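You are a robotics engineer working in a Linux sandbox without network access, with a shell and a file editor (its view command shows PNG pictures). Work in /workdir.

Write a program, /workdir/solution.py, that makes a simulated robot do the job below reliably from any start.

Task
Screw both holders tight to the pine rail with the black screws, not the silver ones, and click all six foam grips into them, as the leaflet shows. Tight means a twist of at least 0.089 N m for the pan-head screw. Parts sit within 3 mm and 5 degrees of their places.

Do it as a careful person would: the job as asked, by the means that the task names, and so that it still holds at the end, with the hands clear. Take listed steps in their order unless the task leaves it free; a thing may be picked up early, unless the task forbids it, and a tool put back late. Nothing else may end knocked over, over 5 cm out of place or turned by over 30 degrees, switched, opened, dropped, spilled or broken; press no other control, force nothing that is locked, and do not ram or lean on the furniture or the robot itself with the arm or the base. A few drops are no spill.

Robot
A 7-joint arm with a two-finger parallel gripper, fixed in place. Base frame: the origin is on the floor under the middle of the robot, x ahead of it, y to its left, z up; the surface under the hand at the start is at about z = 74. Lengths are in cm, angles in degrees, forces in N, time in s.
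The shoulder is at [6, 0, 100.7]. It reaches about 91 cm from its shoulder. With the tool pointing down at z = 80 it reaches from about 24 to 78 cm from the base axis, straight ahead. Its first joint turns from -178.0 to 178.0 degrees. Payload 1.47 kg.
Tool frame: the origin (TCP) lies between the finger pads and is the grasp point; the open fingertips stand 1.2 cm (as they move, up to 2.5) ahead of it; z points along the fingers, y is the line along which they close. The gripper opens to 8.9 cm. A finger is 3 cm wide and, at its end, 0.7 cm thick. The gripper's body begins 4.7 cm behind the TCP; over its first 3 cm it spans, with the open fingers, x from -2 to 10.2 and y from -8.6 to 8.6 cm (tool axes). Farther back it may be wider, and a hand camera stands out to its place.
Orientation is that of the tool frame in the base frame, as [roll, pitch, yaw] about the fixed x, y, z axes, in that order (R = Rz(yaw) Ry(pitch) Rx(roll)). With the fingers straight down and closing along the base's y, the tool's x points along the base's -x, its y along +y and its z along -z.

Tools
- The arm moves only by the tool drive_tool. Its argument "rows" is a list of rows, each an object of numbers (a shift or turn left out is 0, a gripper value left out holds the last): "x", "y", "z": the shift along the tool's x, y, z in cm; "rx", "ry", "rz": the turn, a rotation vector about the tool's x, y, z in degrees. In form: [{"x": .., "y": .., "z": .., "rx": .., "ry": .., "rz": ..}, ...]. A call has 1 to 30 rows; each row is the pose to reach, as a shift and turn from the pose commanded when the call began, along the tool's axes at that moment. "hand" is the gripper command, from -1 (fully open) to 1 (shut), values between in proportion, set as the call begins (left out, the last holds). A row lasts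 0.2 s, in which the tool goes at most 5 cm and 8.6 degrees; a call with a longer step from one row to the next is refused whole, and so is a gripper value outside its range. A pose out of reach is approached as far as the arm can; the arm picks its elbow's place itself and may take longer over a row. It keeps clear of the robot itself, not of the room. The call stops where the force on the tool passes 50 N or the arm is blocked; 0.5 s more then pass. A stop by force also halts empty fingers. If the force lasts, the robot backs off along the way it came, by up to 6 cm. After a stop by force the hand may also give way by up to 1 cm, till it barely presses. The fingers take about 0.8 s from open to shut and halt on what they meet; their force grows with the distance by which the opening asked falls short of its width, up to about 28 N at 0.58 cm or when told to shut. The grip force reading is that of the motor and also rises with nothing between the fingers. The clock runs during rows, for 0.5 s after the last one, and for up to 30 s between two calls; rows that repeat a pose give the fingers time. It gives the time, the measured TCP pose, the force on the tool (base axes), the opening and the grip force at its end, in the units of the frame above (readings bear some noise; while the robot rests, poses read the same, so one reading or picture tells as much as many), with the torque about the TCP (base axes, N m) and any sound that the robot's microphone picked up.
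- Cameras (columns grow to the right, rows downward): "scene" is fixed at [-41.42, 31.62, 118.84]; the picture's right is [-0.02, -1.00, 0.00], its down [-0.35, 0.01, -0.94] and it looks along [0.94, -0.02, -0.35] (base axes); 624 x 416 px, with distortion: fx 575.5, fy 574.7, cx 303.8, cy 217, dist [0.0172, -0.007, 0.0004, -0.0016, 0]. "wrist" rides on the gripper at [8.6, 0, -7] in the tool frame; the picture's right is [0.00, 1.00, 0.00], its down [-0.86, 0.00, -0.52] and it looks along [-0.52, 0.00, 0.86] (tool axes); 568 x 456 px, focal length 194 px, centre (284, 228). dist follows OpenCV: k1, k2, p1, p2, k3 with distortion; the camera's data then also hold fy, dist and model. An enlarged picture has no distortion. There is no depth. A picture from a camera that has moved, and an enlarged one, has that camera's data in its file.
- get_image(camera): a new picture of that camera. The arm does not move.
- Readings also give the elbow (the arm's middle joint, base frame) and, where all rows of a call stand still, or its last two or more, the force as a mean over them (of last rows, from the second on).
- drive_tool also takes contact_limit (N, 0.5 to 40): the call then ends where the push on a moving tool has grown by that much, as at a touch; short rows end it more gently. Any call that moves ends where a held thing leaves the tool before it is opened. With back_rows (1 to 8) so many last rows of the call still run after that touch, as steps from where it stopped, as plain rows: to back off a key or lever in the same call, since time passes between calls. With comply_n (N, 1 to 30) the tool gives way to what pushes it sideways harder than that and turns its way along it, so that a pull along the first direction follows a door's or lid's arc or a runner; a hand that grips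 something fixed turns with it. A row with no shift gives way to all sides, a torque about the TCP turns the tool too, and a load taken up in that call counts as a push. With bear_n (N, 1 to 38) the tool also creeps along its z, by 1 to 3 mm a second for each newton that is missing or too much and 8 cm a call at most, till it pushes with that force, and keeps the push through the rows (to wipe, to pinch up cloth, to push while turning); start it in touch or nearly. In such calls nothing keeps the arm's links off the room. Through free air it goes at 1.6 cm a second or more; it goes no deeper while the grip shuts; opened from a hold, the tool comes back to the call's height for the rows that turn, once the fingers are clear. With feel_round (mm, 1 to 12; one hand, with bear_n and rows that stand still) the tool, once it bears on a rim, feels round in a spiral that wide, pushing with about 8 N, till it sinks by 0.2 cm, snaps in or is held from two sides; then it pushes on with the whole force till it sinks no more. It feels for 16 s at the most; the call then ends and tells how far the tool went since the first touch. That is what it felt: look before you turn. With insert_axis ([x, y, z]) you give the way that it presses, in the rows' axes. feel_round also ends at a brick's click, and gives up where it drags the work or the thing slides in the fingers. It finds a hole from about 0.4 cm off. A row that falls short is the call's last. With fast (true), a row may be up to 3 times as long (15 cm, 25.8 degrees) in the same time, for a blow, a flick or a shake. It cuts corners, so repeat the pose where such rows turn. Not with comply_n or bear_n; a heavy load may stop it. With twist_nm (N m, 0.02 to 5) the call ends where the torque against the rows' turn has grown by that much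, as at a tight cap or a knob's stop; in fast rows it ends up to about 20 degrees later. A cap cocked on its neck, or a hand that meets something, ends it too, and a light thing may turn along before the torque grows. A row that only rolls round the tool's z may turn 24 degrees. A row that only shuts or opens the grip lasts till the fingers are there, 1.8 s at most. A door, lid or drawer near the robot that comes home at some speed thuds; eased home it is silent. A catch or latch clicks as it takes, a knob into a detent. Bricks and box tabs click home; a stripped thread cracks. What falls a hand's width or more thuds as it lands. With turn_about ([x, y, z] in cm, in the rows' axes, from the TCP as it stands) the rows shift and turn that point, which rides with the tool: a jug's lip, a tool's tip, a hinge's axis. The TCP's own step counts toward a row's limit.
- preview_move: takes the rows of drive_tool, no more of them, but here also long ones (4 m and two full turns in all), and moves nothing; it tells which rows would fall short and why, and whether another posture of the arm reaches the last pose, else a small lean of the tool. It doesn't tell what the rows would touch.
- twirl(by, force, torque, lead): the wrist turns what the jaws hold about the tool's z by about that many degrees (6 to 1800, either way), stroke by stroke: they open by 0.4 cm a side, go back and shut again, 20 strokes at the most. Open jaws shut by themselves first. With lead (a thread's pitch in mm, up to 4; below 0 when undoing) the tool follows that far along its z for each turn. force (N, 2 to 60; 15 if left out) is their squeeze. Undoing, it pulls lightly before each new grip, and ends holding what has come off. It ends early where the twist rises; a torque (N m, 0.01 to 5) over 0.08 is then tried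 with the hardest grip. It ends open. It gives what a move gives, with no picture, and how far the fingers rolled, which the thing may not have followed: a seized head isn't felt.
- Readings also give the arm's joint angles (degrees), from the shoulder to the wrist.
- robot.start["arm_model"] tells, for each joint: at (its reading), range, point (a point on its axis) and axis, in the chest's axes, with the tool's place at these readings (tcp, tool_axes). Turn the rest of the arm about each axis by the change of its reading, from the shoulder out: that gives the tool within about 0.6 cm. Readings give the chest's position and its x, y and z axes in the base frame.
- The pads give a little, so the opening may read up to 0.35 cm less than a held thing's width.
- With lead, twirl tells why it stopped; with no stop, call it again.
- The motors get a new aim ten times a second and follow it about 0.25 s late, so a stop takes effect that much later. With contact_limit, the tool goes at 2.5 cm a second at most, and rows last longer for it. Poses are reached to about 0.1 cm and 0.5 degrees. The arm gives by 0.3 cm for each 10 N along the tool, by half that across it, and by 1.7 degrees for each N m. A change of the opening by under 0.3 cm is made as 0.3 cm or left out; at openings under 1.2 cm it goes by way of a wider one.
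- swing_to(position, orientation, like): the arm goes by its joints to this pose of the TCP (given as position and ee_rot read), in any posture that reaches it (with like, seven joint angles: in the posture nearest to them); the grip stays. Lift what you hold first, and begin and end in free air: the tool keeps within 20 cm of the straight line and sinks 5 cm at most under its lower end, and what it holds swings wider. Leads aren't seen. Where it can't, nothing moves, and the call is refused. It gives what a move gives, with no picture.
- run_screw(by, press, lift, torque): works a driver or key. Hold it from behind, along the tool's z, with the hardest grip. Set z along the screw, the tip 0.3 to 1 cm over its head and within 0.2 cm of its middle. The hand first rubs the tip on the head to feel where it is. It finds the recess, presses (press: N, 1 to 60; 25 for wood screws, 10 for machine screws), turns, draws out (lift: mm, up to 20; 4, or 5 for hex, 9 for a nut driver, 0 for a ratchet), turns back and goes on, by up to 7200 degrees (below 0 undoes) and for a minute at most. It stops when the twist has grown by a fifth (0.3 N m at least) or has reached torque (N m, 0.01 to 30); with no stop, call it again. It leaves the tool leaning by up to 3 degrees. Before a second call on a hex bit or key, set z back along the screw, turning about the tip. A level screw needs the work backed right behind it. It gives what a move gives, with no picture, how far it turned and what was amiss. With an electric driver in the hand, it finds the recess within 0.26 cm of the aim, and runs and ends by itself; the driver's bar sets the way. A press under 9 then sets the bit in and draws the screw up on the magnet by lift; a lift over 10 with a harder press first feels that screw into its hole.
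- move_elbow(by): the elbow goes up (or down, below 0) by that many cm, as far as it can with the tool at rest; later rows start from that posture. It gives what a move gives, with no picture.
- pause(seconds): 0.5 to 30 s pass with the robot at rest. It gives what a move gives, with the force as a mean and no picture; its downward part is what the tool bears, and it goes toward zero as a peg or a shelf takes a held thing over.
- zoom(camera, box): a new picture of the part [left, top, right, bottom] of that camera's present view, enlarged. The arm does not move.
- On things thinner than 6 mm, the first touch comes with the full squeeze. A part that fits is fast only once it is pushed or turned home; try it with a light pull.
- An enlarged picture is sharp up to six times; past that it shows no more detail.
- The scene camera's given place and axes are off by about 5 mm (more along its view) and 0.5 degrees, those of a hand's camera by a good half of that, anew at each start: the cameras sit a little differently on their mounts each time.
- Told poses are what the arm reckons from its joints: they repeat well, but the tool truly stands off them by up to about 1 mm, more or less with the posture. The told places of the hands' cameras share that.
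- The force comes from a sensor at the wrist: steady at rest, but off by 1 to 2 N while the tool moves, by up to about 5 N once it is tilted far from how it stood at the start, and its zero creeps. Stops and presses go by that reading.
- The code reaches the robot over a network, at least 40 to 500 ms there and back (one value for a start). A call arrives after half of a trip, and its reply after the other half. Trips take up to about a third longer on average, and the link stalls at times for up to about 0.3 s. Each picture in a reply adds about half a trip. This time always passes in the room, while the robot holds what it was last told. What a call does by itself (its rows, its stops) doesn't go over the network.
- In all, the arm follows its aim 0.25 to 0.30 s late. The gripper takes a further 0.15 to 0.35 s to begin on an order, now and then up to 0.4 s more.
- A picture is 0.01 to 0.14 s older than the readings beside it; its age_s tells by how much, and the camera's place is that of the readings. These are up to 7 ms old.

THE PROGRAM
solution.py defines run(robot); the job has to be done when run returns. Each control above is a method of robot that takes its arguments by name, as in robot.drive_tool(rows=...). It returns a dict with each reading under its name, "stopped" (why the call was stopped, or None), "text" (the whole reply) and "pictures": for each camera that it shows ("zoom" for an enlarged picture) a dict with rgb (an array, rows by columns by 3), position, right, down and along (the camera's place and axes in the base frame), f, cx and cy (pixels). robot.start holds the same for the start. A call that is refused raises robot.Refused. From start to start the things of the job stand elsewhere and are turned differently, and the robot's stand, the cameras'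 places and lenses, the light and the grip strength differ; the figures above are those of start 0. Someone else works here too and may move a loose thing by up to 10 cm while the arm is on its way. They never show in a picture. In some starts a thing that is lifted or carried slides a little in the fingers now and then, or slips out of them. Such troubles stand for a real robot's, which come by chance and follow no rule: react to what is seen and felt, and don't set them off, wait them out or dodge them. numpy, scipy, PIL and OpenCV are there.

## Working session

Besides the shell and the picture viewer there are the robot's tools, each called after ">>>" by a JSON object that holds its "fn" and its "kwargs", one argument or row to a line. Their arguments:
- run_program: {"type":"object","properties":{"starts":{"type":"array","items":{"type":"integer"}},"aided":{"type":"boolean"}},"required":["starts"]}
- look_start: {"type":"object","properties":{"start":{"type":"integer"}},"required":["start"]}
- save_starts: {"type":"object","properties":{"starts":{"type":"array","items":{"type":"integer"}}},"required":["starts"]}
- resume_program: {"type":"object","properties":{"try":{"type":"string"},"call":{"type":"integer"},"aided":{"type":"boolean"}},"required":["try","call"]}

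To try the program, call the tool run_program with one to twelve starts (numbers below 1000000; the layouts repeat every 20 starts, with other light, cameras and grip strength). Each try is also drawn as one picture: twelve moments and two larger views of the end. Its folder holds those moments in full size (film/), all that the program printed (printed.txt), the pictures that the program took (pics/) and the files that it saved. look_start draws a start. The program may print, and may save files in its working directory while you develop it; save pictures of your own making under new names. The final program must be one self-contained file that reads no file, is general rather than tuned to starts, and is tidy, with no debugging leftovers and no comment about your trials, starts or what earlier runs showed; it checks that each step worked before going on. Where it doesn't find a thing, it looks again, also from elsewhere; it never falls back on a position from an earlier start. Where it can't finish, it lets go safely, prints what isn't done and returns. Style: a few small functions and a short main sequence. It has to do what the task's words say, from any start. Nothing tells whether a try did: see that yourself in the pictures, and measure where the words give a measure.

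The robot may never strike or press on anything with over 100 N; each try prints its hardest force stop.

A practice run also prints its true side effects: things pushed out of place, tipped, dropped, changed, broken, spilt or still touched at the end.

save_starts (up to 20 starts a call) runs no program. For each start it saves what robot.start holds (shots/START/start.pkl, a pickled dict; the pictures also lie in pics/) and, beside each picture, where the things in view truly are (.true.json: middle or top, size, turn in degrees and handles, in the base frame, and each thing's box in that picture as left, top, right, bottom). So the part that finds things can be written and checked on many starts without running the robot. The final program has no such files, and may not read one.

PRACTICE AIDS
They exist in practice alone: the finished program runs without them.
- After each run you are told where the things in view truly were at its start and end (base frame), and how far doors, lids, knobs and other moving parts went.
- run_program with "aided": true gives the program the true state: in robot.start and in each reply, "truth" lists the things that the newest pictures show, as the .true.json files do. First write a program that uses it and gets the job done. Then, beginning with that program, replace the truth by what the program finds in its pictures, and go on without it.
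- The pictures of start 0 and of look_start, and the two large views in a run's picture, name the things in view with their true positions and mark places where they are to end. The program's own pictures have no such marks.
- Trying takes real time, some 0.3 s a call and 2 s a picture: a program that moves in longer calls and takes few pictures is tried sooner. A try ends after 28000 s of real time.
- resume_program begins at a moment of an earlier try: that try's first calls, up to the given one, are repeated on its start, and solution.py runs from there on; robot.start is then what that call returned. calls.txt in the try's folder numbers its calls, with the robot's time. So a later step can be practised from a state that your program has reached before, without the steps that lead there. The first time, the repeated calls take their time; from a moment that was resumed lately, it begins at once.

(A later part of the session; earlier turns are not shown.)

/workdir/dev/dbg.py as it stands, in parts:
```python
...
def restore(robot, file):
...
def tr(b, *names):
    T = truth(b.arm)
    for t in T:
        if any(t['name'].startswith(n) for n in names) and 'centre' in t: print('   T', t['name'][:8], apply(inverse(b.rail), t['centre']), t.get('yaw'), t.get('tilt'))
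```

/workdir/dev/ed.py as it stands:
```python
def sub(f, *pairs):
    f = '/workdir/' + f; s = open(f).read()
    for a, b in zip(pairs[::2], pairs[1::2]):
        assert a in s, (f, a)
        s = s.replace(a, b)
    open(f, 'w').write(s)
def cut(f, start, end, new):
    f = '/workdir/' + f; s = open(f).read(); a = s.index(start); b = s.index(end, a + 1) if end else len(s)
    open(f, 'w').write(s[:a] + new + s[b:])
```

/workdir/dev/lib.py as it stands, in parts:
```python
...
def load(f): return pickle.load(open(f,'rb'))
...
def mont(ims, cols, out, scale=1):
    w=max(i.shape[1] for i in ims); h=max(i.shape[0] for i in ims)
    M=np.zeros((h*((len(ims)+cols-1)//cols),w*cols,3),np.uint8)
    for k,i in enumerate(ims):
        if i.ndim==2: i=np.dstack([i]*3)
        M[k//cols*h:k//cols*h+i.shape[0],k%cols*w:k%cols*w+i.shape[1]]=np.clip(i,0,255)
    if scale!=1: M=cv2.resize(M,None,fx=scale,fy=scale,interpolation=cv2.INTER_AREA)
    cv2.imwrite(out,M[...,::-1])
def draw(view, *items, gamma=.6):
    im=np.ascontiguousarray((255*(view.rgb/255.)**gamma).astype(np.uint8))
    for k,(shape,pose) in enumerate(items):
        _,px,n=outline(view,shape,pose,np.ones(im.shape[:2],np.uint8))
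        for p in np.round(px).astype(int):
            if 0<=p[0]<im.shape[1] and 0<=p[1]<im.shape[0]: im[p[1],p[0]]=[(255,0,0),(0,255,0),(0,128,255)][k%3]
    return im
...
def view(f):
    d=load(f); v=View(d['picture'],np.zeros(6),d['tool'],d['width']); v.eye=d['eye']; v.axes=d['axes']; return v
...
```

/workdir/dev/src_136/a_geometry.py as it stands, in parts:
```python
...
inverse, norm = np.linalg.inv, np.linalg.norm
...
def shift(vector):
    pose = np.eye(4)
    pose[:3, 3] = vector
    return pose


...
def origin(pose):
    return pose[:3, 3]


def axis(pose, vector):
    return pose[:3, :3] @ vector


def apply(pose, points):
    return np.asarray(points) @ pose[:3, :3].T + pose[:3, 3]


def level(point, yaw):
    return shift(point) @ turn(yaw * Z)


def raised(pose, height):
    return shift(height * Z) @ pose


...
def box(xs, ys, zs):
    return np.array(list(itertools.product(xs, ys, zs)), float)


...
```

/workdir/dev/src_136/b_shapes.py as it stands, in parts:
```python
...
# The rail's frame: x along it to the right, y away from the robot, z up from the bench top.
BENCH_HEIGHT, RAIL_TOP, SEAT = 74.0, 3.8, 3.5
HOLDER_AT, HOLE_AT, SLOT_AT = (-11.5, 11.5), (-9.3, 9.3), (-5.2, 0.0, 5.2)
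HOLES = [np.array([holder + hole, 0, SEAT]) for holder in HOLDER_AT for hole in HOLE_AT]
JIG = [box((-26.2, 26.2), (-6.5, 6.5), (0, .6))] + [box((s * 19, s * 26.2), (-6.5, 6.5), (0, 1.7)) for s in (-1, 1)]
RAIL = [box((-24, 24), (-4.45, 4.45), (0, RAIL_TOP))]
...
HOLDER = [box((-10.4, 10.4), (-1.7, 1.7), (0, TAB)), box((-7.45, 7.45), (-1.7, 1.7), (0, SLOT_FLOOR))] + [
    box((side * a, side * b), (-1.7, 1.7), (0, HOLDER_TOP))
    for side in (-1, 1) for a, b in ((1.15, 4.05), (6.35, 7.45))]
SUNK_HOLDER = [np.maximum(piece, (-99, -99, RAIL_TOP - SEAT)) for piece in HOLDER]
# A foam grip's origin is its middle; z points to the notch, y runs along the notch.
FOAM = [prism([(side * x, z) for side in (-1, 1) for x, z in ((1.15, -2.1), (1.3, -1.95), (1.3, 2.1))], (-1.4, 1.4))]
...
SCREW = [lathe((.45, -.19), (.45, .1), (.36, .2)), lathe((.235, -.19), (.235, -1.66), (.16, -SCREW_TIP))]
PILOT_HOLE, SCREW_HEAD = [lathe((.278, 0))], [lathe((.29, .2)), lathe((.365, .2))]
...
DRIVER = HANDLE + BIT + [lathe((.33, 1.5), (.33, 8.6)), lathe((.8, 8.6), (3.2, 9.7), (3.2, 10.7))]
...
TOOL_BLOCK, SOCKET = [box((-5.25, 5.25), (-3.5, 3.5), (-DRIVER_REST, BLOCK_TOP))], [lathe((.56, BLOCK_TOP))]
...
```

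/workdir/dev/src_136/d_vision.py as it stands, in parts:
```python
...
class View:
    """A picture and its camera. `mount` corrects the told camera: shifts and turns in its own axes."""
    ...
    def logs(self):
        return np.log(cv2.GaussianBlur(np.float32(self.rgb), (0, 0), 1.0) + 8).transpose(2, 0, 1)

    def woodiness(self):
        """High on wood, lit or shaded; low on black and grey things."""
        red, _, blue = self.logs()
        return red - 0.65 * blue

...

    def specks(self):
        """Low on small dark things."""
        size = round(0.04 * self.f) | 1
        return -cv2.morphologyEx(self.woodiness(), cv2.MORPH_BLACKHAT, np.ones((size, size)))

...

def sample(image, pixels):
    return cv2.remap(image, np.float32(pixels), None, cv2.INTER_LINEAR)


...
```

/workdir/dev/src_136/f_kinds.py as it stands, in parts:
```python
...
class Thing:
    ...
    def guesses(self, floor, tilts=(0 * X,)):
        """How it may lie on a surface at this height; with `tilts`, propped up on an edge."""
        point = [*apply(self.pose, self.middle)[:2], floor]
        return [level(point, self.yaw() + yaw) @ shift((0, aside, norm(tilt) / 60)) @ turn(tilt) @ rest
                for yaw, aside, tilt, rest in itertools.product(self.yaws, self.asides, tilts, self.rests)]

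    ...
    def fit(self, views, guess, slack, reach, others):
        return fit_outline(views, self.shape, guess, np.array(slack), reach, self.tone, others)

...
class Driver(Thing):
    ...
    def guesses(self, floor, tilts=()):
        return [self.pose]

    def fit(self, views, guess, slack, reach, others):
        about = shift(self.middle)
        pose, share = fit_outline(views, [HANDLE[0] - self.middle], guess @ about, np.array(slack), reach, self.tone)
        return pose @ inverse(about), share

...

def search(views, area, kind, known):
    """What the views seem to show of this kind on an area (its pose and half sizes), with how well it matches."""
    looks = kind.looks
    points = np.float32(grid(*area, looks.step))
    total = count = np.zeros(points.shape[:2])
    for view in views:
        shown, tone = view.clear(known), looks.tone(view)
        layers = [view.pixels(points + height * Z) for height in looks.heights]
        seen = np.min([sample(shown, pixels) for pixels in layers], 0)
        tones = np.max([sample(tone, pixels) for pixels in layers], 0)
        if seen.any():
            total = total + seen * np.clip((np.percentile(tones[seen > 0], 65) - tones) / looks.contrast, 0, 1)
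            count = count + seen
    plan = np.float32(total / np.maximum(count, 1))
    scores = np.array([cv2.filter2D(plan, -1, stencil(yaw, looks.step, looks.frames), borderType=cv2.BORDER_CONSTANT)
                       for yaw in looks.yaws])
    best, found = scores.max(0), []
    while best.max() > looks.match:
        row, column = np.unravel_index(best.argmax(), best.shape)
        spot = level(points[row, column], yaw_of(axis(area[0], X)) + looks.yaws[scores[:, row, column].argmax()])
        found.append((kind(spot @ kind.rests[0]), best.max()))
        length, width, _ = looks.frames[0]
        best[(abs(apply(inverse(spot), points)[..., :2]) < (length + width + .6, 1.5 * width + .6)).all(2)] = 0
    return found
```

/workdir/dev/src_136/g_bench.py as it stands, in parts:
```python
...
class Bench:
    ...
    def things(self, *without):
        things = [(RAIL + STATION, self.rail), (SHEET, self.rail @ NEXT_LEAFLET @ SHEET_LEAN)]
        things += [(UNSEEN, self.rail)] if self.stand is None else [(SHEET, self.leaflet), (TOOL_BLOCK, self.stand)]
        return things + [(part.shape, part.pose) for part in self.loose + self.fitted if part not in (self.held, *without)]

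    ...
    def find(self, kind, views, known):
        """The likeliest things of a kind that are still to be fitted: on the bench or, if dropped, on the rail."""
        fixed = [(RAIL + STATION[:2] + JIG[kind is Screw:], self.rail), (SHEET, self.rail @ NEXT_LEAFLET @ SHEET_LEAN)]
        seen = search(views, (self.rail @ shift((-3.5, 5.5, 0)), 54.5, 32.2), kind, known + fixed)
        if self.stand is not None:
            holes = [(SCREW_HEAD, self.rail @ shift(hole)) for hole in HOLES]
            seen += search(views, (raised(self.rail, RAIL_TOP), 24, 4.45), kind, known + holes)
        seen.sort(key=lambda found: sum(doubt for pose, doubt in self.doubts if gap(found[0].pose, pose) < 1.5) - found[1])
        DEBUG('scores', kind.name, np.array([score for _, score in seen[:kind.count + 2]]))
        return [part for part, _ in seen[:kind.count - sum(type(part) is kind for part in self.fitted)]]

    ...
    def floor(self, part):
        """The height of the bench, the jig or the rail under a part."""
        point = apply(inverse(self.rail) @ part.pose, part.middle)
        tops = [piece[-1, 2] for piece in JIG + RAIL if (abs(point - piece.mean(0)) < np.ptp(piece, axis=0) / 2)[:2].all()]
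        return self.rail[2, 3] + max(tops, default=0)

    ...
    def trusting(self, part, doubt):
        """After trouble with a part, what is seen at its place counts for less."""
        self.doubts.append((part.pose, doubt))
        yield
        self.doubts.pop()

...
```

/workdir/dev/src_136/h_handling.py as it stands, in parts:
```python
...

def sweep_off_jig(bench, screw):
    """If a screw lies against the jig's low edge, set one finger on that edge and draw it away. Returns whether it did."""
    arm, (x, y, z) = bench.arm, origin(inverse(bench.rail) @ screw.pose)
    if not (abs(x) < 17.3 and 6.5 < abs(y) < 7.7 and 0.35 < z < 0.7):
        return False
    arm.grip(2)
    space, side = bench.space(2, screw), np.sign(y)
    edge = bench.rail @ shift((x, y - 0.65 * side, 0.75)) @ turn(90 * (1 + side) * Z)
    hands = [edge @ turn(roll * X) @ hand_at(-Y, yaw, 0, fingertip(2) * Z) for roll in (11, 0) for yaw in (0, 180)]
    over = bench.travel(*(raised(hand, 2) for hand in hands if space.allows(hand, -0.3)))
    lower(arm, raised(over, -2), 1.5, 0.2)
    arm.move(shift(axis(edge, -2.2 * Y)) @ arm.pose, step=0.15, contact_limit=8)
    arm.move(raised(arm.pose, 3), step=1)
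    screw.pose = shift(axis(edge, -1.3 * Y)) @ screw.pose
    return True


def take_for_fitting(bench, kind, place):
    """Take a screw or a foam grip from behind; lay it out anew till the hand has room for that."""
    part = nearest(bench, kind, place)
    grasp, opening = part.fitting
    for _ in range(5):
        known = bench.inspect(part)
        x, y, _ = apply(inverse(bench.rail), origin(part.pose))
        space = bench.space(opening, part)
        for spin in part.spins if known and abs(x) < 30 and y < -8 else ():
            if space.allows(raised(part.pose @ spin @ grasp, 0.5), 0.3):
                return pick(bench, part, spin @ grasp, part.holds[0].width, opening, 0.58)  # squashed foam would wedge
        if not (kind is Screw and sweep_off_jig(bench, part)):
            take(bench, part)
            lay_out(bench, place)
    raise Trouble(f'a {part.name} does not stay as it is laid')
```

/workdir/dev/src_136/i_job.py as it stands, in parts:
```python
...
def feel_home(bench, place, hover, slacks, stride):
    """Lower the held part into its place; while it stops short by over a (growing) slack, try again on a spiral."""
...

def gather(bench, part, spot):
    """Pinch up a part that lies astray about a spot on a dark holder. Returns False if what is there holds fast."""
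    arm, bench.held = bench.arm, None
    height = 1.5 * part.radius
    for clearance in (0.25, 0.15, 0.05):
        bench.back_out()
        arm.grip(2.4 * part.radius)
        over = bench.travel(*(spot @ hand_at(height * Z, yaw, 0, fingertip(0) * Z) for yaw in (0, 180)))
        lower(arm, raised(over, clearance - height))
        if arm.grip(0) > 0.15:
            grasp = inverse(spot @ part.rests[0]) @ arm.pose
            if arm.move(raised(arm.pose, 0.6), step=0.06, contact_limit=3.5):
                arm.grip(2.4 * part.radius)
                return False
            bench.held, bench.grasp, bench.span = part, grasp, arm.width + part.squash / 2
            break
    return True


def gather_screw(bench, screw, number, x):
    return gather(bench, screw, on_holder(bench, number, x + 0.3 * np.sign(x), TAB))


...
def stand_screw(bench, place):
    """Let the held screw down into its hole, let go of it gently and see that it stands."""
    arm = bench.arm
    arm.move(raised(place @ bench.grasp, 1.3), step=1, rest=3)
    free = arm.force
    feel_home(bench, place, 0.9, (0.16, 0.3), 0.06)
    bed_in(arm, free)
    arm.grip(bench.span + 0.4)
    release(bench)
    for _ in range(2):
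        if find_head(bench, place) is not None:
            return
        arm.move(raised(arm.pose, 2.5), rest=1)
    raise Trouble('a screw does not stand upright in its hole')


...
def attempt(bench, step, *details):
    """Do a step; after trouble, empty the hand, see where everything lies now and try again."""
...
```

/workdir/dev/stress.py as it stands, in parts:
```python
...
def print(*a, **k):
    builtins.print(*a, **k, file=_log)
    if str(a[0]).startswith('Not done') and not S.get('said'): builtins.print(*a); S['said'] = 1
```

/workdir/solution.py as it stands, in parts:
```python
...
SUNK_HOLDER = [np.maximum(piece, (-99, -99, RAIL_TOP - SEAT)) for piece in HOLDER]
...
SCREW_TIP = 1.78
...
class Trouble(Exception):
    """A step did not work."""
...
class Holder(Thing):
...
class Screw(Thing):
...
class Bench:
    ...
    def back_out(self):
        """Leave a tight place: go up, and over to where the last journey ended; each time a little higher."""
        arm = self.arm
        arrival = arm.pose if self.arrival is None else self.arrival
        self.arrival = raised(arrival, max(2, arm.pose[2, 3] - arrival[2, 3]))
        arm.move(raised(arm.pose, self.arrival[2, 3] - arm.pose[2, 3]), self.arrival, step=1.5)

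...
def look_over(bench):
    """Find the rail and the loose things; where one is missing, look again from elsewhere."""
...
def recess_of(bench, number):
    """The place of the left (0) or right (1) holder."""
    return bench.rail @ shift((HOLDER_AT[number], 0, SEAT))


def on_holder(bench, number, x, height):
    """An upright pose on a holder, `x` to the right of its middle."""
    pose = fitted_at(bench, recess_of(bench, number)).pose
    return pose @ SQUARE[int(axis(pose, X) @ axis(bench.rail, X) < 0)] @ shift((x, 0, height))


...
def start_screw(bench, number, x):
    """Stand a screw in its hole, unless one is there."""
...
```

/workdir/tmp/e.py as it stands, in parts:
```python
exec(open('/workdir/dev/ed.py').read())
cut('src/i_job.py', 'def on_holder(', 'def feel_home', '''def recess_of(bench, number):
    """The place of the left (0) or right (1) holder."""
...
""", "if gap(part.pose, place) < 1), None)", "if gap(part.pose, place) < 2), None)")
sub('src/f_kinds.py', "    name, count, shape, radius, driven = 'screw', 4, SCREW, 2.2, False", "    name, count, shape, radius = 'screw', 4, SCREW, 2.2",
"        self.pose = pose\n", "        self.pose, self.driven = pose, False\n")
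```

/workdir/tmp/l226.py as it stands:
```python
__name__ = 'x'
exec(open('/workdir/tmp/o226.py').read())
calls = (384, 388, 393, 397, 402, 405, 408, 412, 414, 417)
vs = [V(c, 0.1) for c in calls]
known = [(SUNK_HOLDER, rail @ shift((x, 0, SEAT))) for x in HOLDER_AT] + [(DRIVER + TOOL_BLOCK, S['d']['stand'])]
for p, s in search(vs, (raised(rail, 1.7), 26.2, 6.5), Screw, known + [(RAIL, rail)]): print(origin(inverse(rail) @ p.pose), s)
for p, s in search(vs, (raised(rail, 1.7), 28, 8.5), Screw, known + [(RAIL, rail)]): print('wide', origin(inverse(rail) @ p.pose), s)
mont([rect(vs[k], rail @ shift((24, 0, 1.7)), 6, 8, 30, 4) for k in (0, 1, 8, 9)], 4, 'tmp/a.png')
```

View /workdir/tmp/a.png

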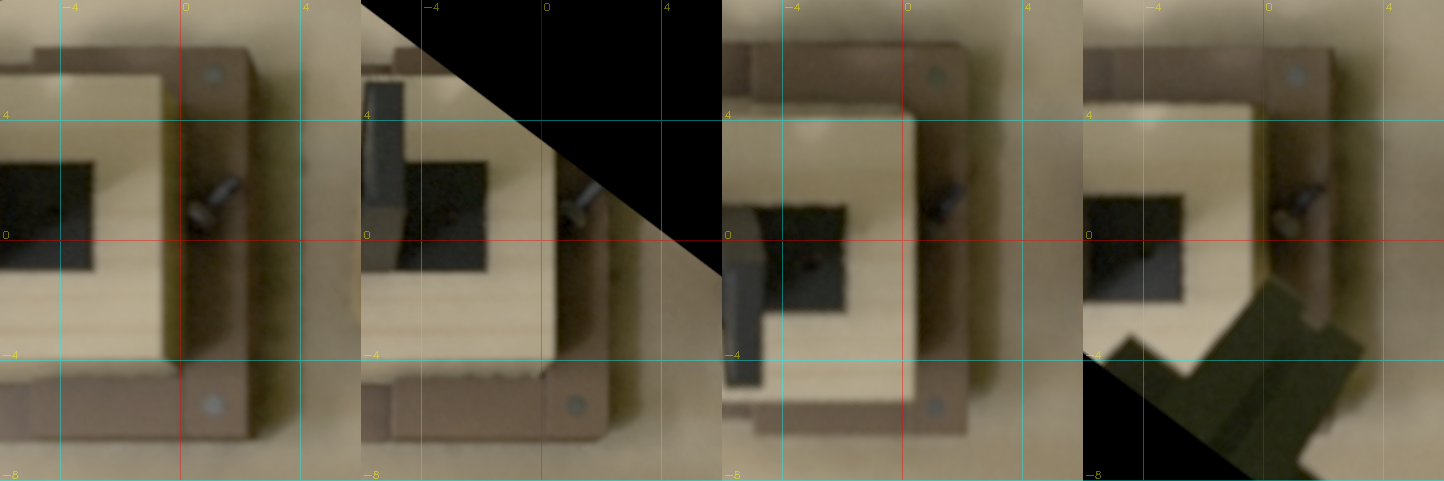

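```bash
cd /workdir && python - <<'E'
exec(open('dev/ed.py').read())
sub('src/b_shapes.py', "BENCH_HEIGHT, RAIL_TOP, SEAT = 74.0, 3.8, 3.5", "BENCH_HEIGHT, LEDGE, RAIL_TOP, SEAT = 74.0, 1.7, 3.8, 3.5",
    "(-6.5, 6.5), (0, 1.7)) for s", "(-6.5, 6.5), (0, LEDGE)) for s",
    "SUNK_HOLDER = [np.maximum(piece, (-99, -99, RAIL_TOP - SEAT)) for piece in HOLDER]\n",
    "# Once seated, its foot shows as one with the dark gap round it.\n"
    "SUNK_HOLDER = [np.maximum(piece, (-99, -99, RAIL_TOP - SEAT))\n"
    "               for piece in [np.vstack([HOLDER[0], box((-10.45, 10.45), (-1.77, 1.77), (0,))]), *HOLDER[1:]]]\n")
sub('src/g_bench.py', """            holes = [(SCREW_HEAD, self.rail @ shift(hole)) for hole in HOLES]
            seen += search(views, (raised(self.rail, RAIL_TOP), 24, 4.45), kind, known + holes)
""", """            holes = [(SCREW_HEAD, self.rail @ shift(hole)) for hole in HOLES]
            seen += search(views, (raised(self.rail, RAIL_TOP), 24, 4.45), kind, known + holes)
            for end in (-22.6, 22.6) if kind is Screw else ():
                seen += search(views, (self.rail @ shift((end, 0, LEDGE)), 3.6, 6.5), kind, known + [(RAIL, self.rail)])
""", "on the bench or, if dropped, on the rail.", "on the bench or, if dropped, on the rail or jig.")
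sub('src/i_job.py', "feel_home(bench, place, 0.9, (0.16, 0.3), 0.06)", "feel_home(bench, place, 0.9, (0.16, 0.3), 0.085)")
E
cat > tmp/ledge.py <<'E'
exec(open('/workdir/dev/lib.py').read())
from multiprocessing import Pool
def one(f):
    try: pics, st, _ = load(f)
    except Exception: return None
    if st['d']['stand'] is None: return None
    rail = st['d']['rail']; vs = [View(p, st['mount'], t, w) for p, t, w in pics][:10]
    known = [(p.get('shape', globals()[n].shape), p['pose']) for n, p in st['fitted']] + [(DRIVER + TOOL_BLOCK, st['d']['stand'])]
    seen = [x for end in (-22.6, 22.6) for x in search(vs, (rail @ shift((end, 0, LEDGE)), 3.6, 6.5), Screw, known + [(RAIL, rail)])]
    seen.sort(key=lambda x: -x[1])
    return f, [(round(float(s), 2), origin(inverse(rail) @ p.pose)[:2].round(1)) for p, s in seen]
R = [r for r in Pool(2).map(one, sorted(glob.glob('runs/1[1-3]*/survey*.pkl'))[::2]) if r]
top = np.array([r[1][0][0] if r[1] else 0 for r in R]); print(len(R), np.percentile(top, (10, 50, 75, 90, 100)), np.mean([len(r[1]) for r in R]))
for r in sorted(R, key=lambda r: -(r[1][0][0] if r[1] else 0))[:12]: print(r[0], r[1][:3])
E
python tmp/ledge.py; sed -i 's/^for p, s in search(vs, (raised(rail, 1.7), 28.*/for p, s in search(vs, (rail @ shift((22.6, 0, 1.7)), 3.6, 6.5), Screw, known + [(RAIL, rail)]): print("end", origin(inverse(rail) @ p.pose), s)/' tmp/l226.py; python tmp/l226.py | grep end; sed -i 's/^VAR = .*/VAR = dict(base=(SUNK_HOLDER, Holder.seated), z=(SUNK_HOLDER, (.15, .15, .03, 0, 0, .1)))/; /^  *full=/d' tmp/aim2.py; python tmp/aim2.py
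```

```text
145 [0.35 0.5  0.58 0.66 0.78] 6.158620689655172
runs/116_start84/survey0347.pkl [(0.78, array([25. , -1.8])), (0.69, array([25. ,  0.8])), (0.65, array([25.,  3.]))]
runs/116_start84/survey0541.pkl [(0.77, array([25. , -1.9])), (0.7, array([25. ,  0.8])), (0.63, array([25. ,  2.6]))]
runs/116_start81/survey0183.pkl [(0.74, array([25. , -1.6])), (0.65, array([25. ,  1.4])), (0.48, array([25.1,  3.2]))]
runs/128_start210/survey0745.pkl [(0.74, array([25. , -1.9])), (0.56, array([25. , -0.1])), (0.51, array([25. ,  1.7]))]
runs/134_start144/survey0317.pkl [(0.73, array([25. , -1.9])), (0.65, array([25. ,  0.7])), (0.59, array([25. ,  2.9]))]
runs/128_start210/survey0319.pkl [(0.71, array([25. , -1.7])), (0.49, array([25. ,  1.7])), (0.31, array([24.4, -4.8]))]
runs/128_start210/survey0492.pkl [(0.71, array([25. , -1.8])), (0.51, array([25. ,  1.7])), (0.29, array([25. ,  3.5]))]
runs/110_start70/survey0883.pkl [(0.7, array([24.9, -1.6])), (0.42, array([24.8,  2.5])), (0.37, array([-19.2,   5.5]))]
runs/128_start210/survey1452.pkl [(0.7, array([25. , -1.9])), (0.52, array([25. , -0.1])), (0.42, array([25. ,  1.7]))]
runs/132_start131/survey0452.pkl [(0.7, array([24.8,  3.1])), (0.65, array([24.9,  1.2])), (0.63, array([25., -2.]))]
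runs/110_start70/survey0699.pkl [(0.67, array([25. , -1.8])), (0.44, array([25., -0.])), (0.36, array([25. ,  1.7]))]
runs/121_start91/survey0392.pkl [(0.67, array([24.8,  2.5])), (0.64, array([24.8, -1.4])), (0.62, array([24.8,  0.3]))]
end [25.65  1.67  2.17] 0.72182566
end [24.98  0.1   2.17] 0.45206648
end [24.85 -1.77  2.17] 0.3565237
end [25.24 -5.45  2.17] 0.27457234
base   -21: [ 0.01 -0.03] [0.07 0.04] -2: [ 0.02 -0.02] [0.08 0.05] 2: [ 0.01 -0.01] [0.08 0.05] 21: [ 0.02 -0.  ] [0.09 0.06] 0.865 [0.08 0.14 0.17]
z      -21: [ 0.   -0.04] [0.06 0.04] -2: [ 0.01 -0.02] [0.07 0.05] 2: [ 0.01 -0.01] [0.08 0.05] 21: [ 0.01 -0.  ] [0.08 0.06] 0.868 [0.08 0.14 0.17]
```

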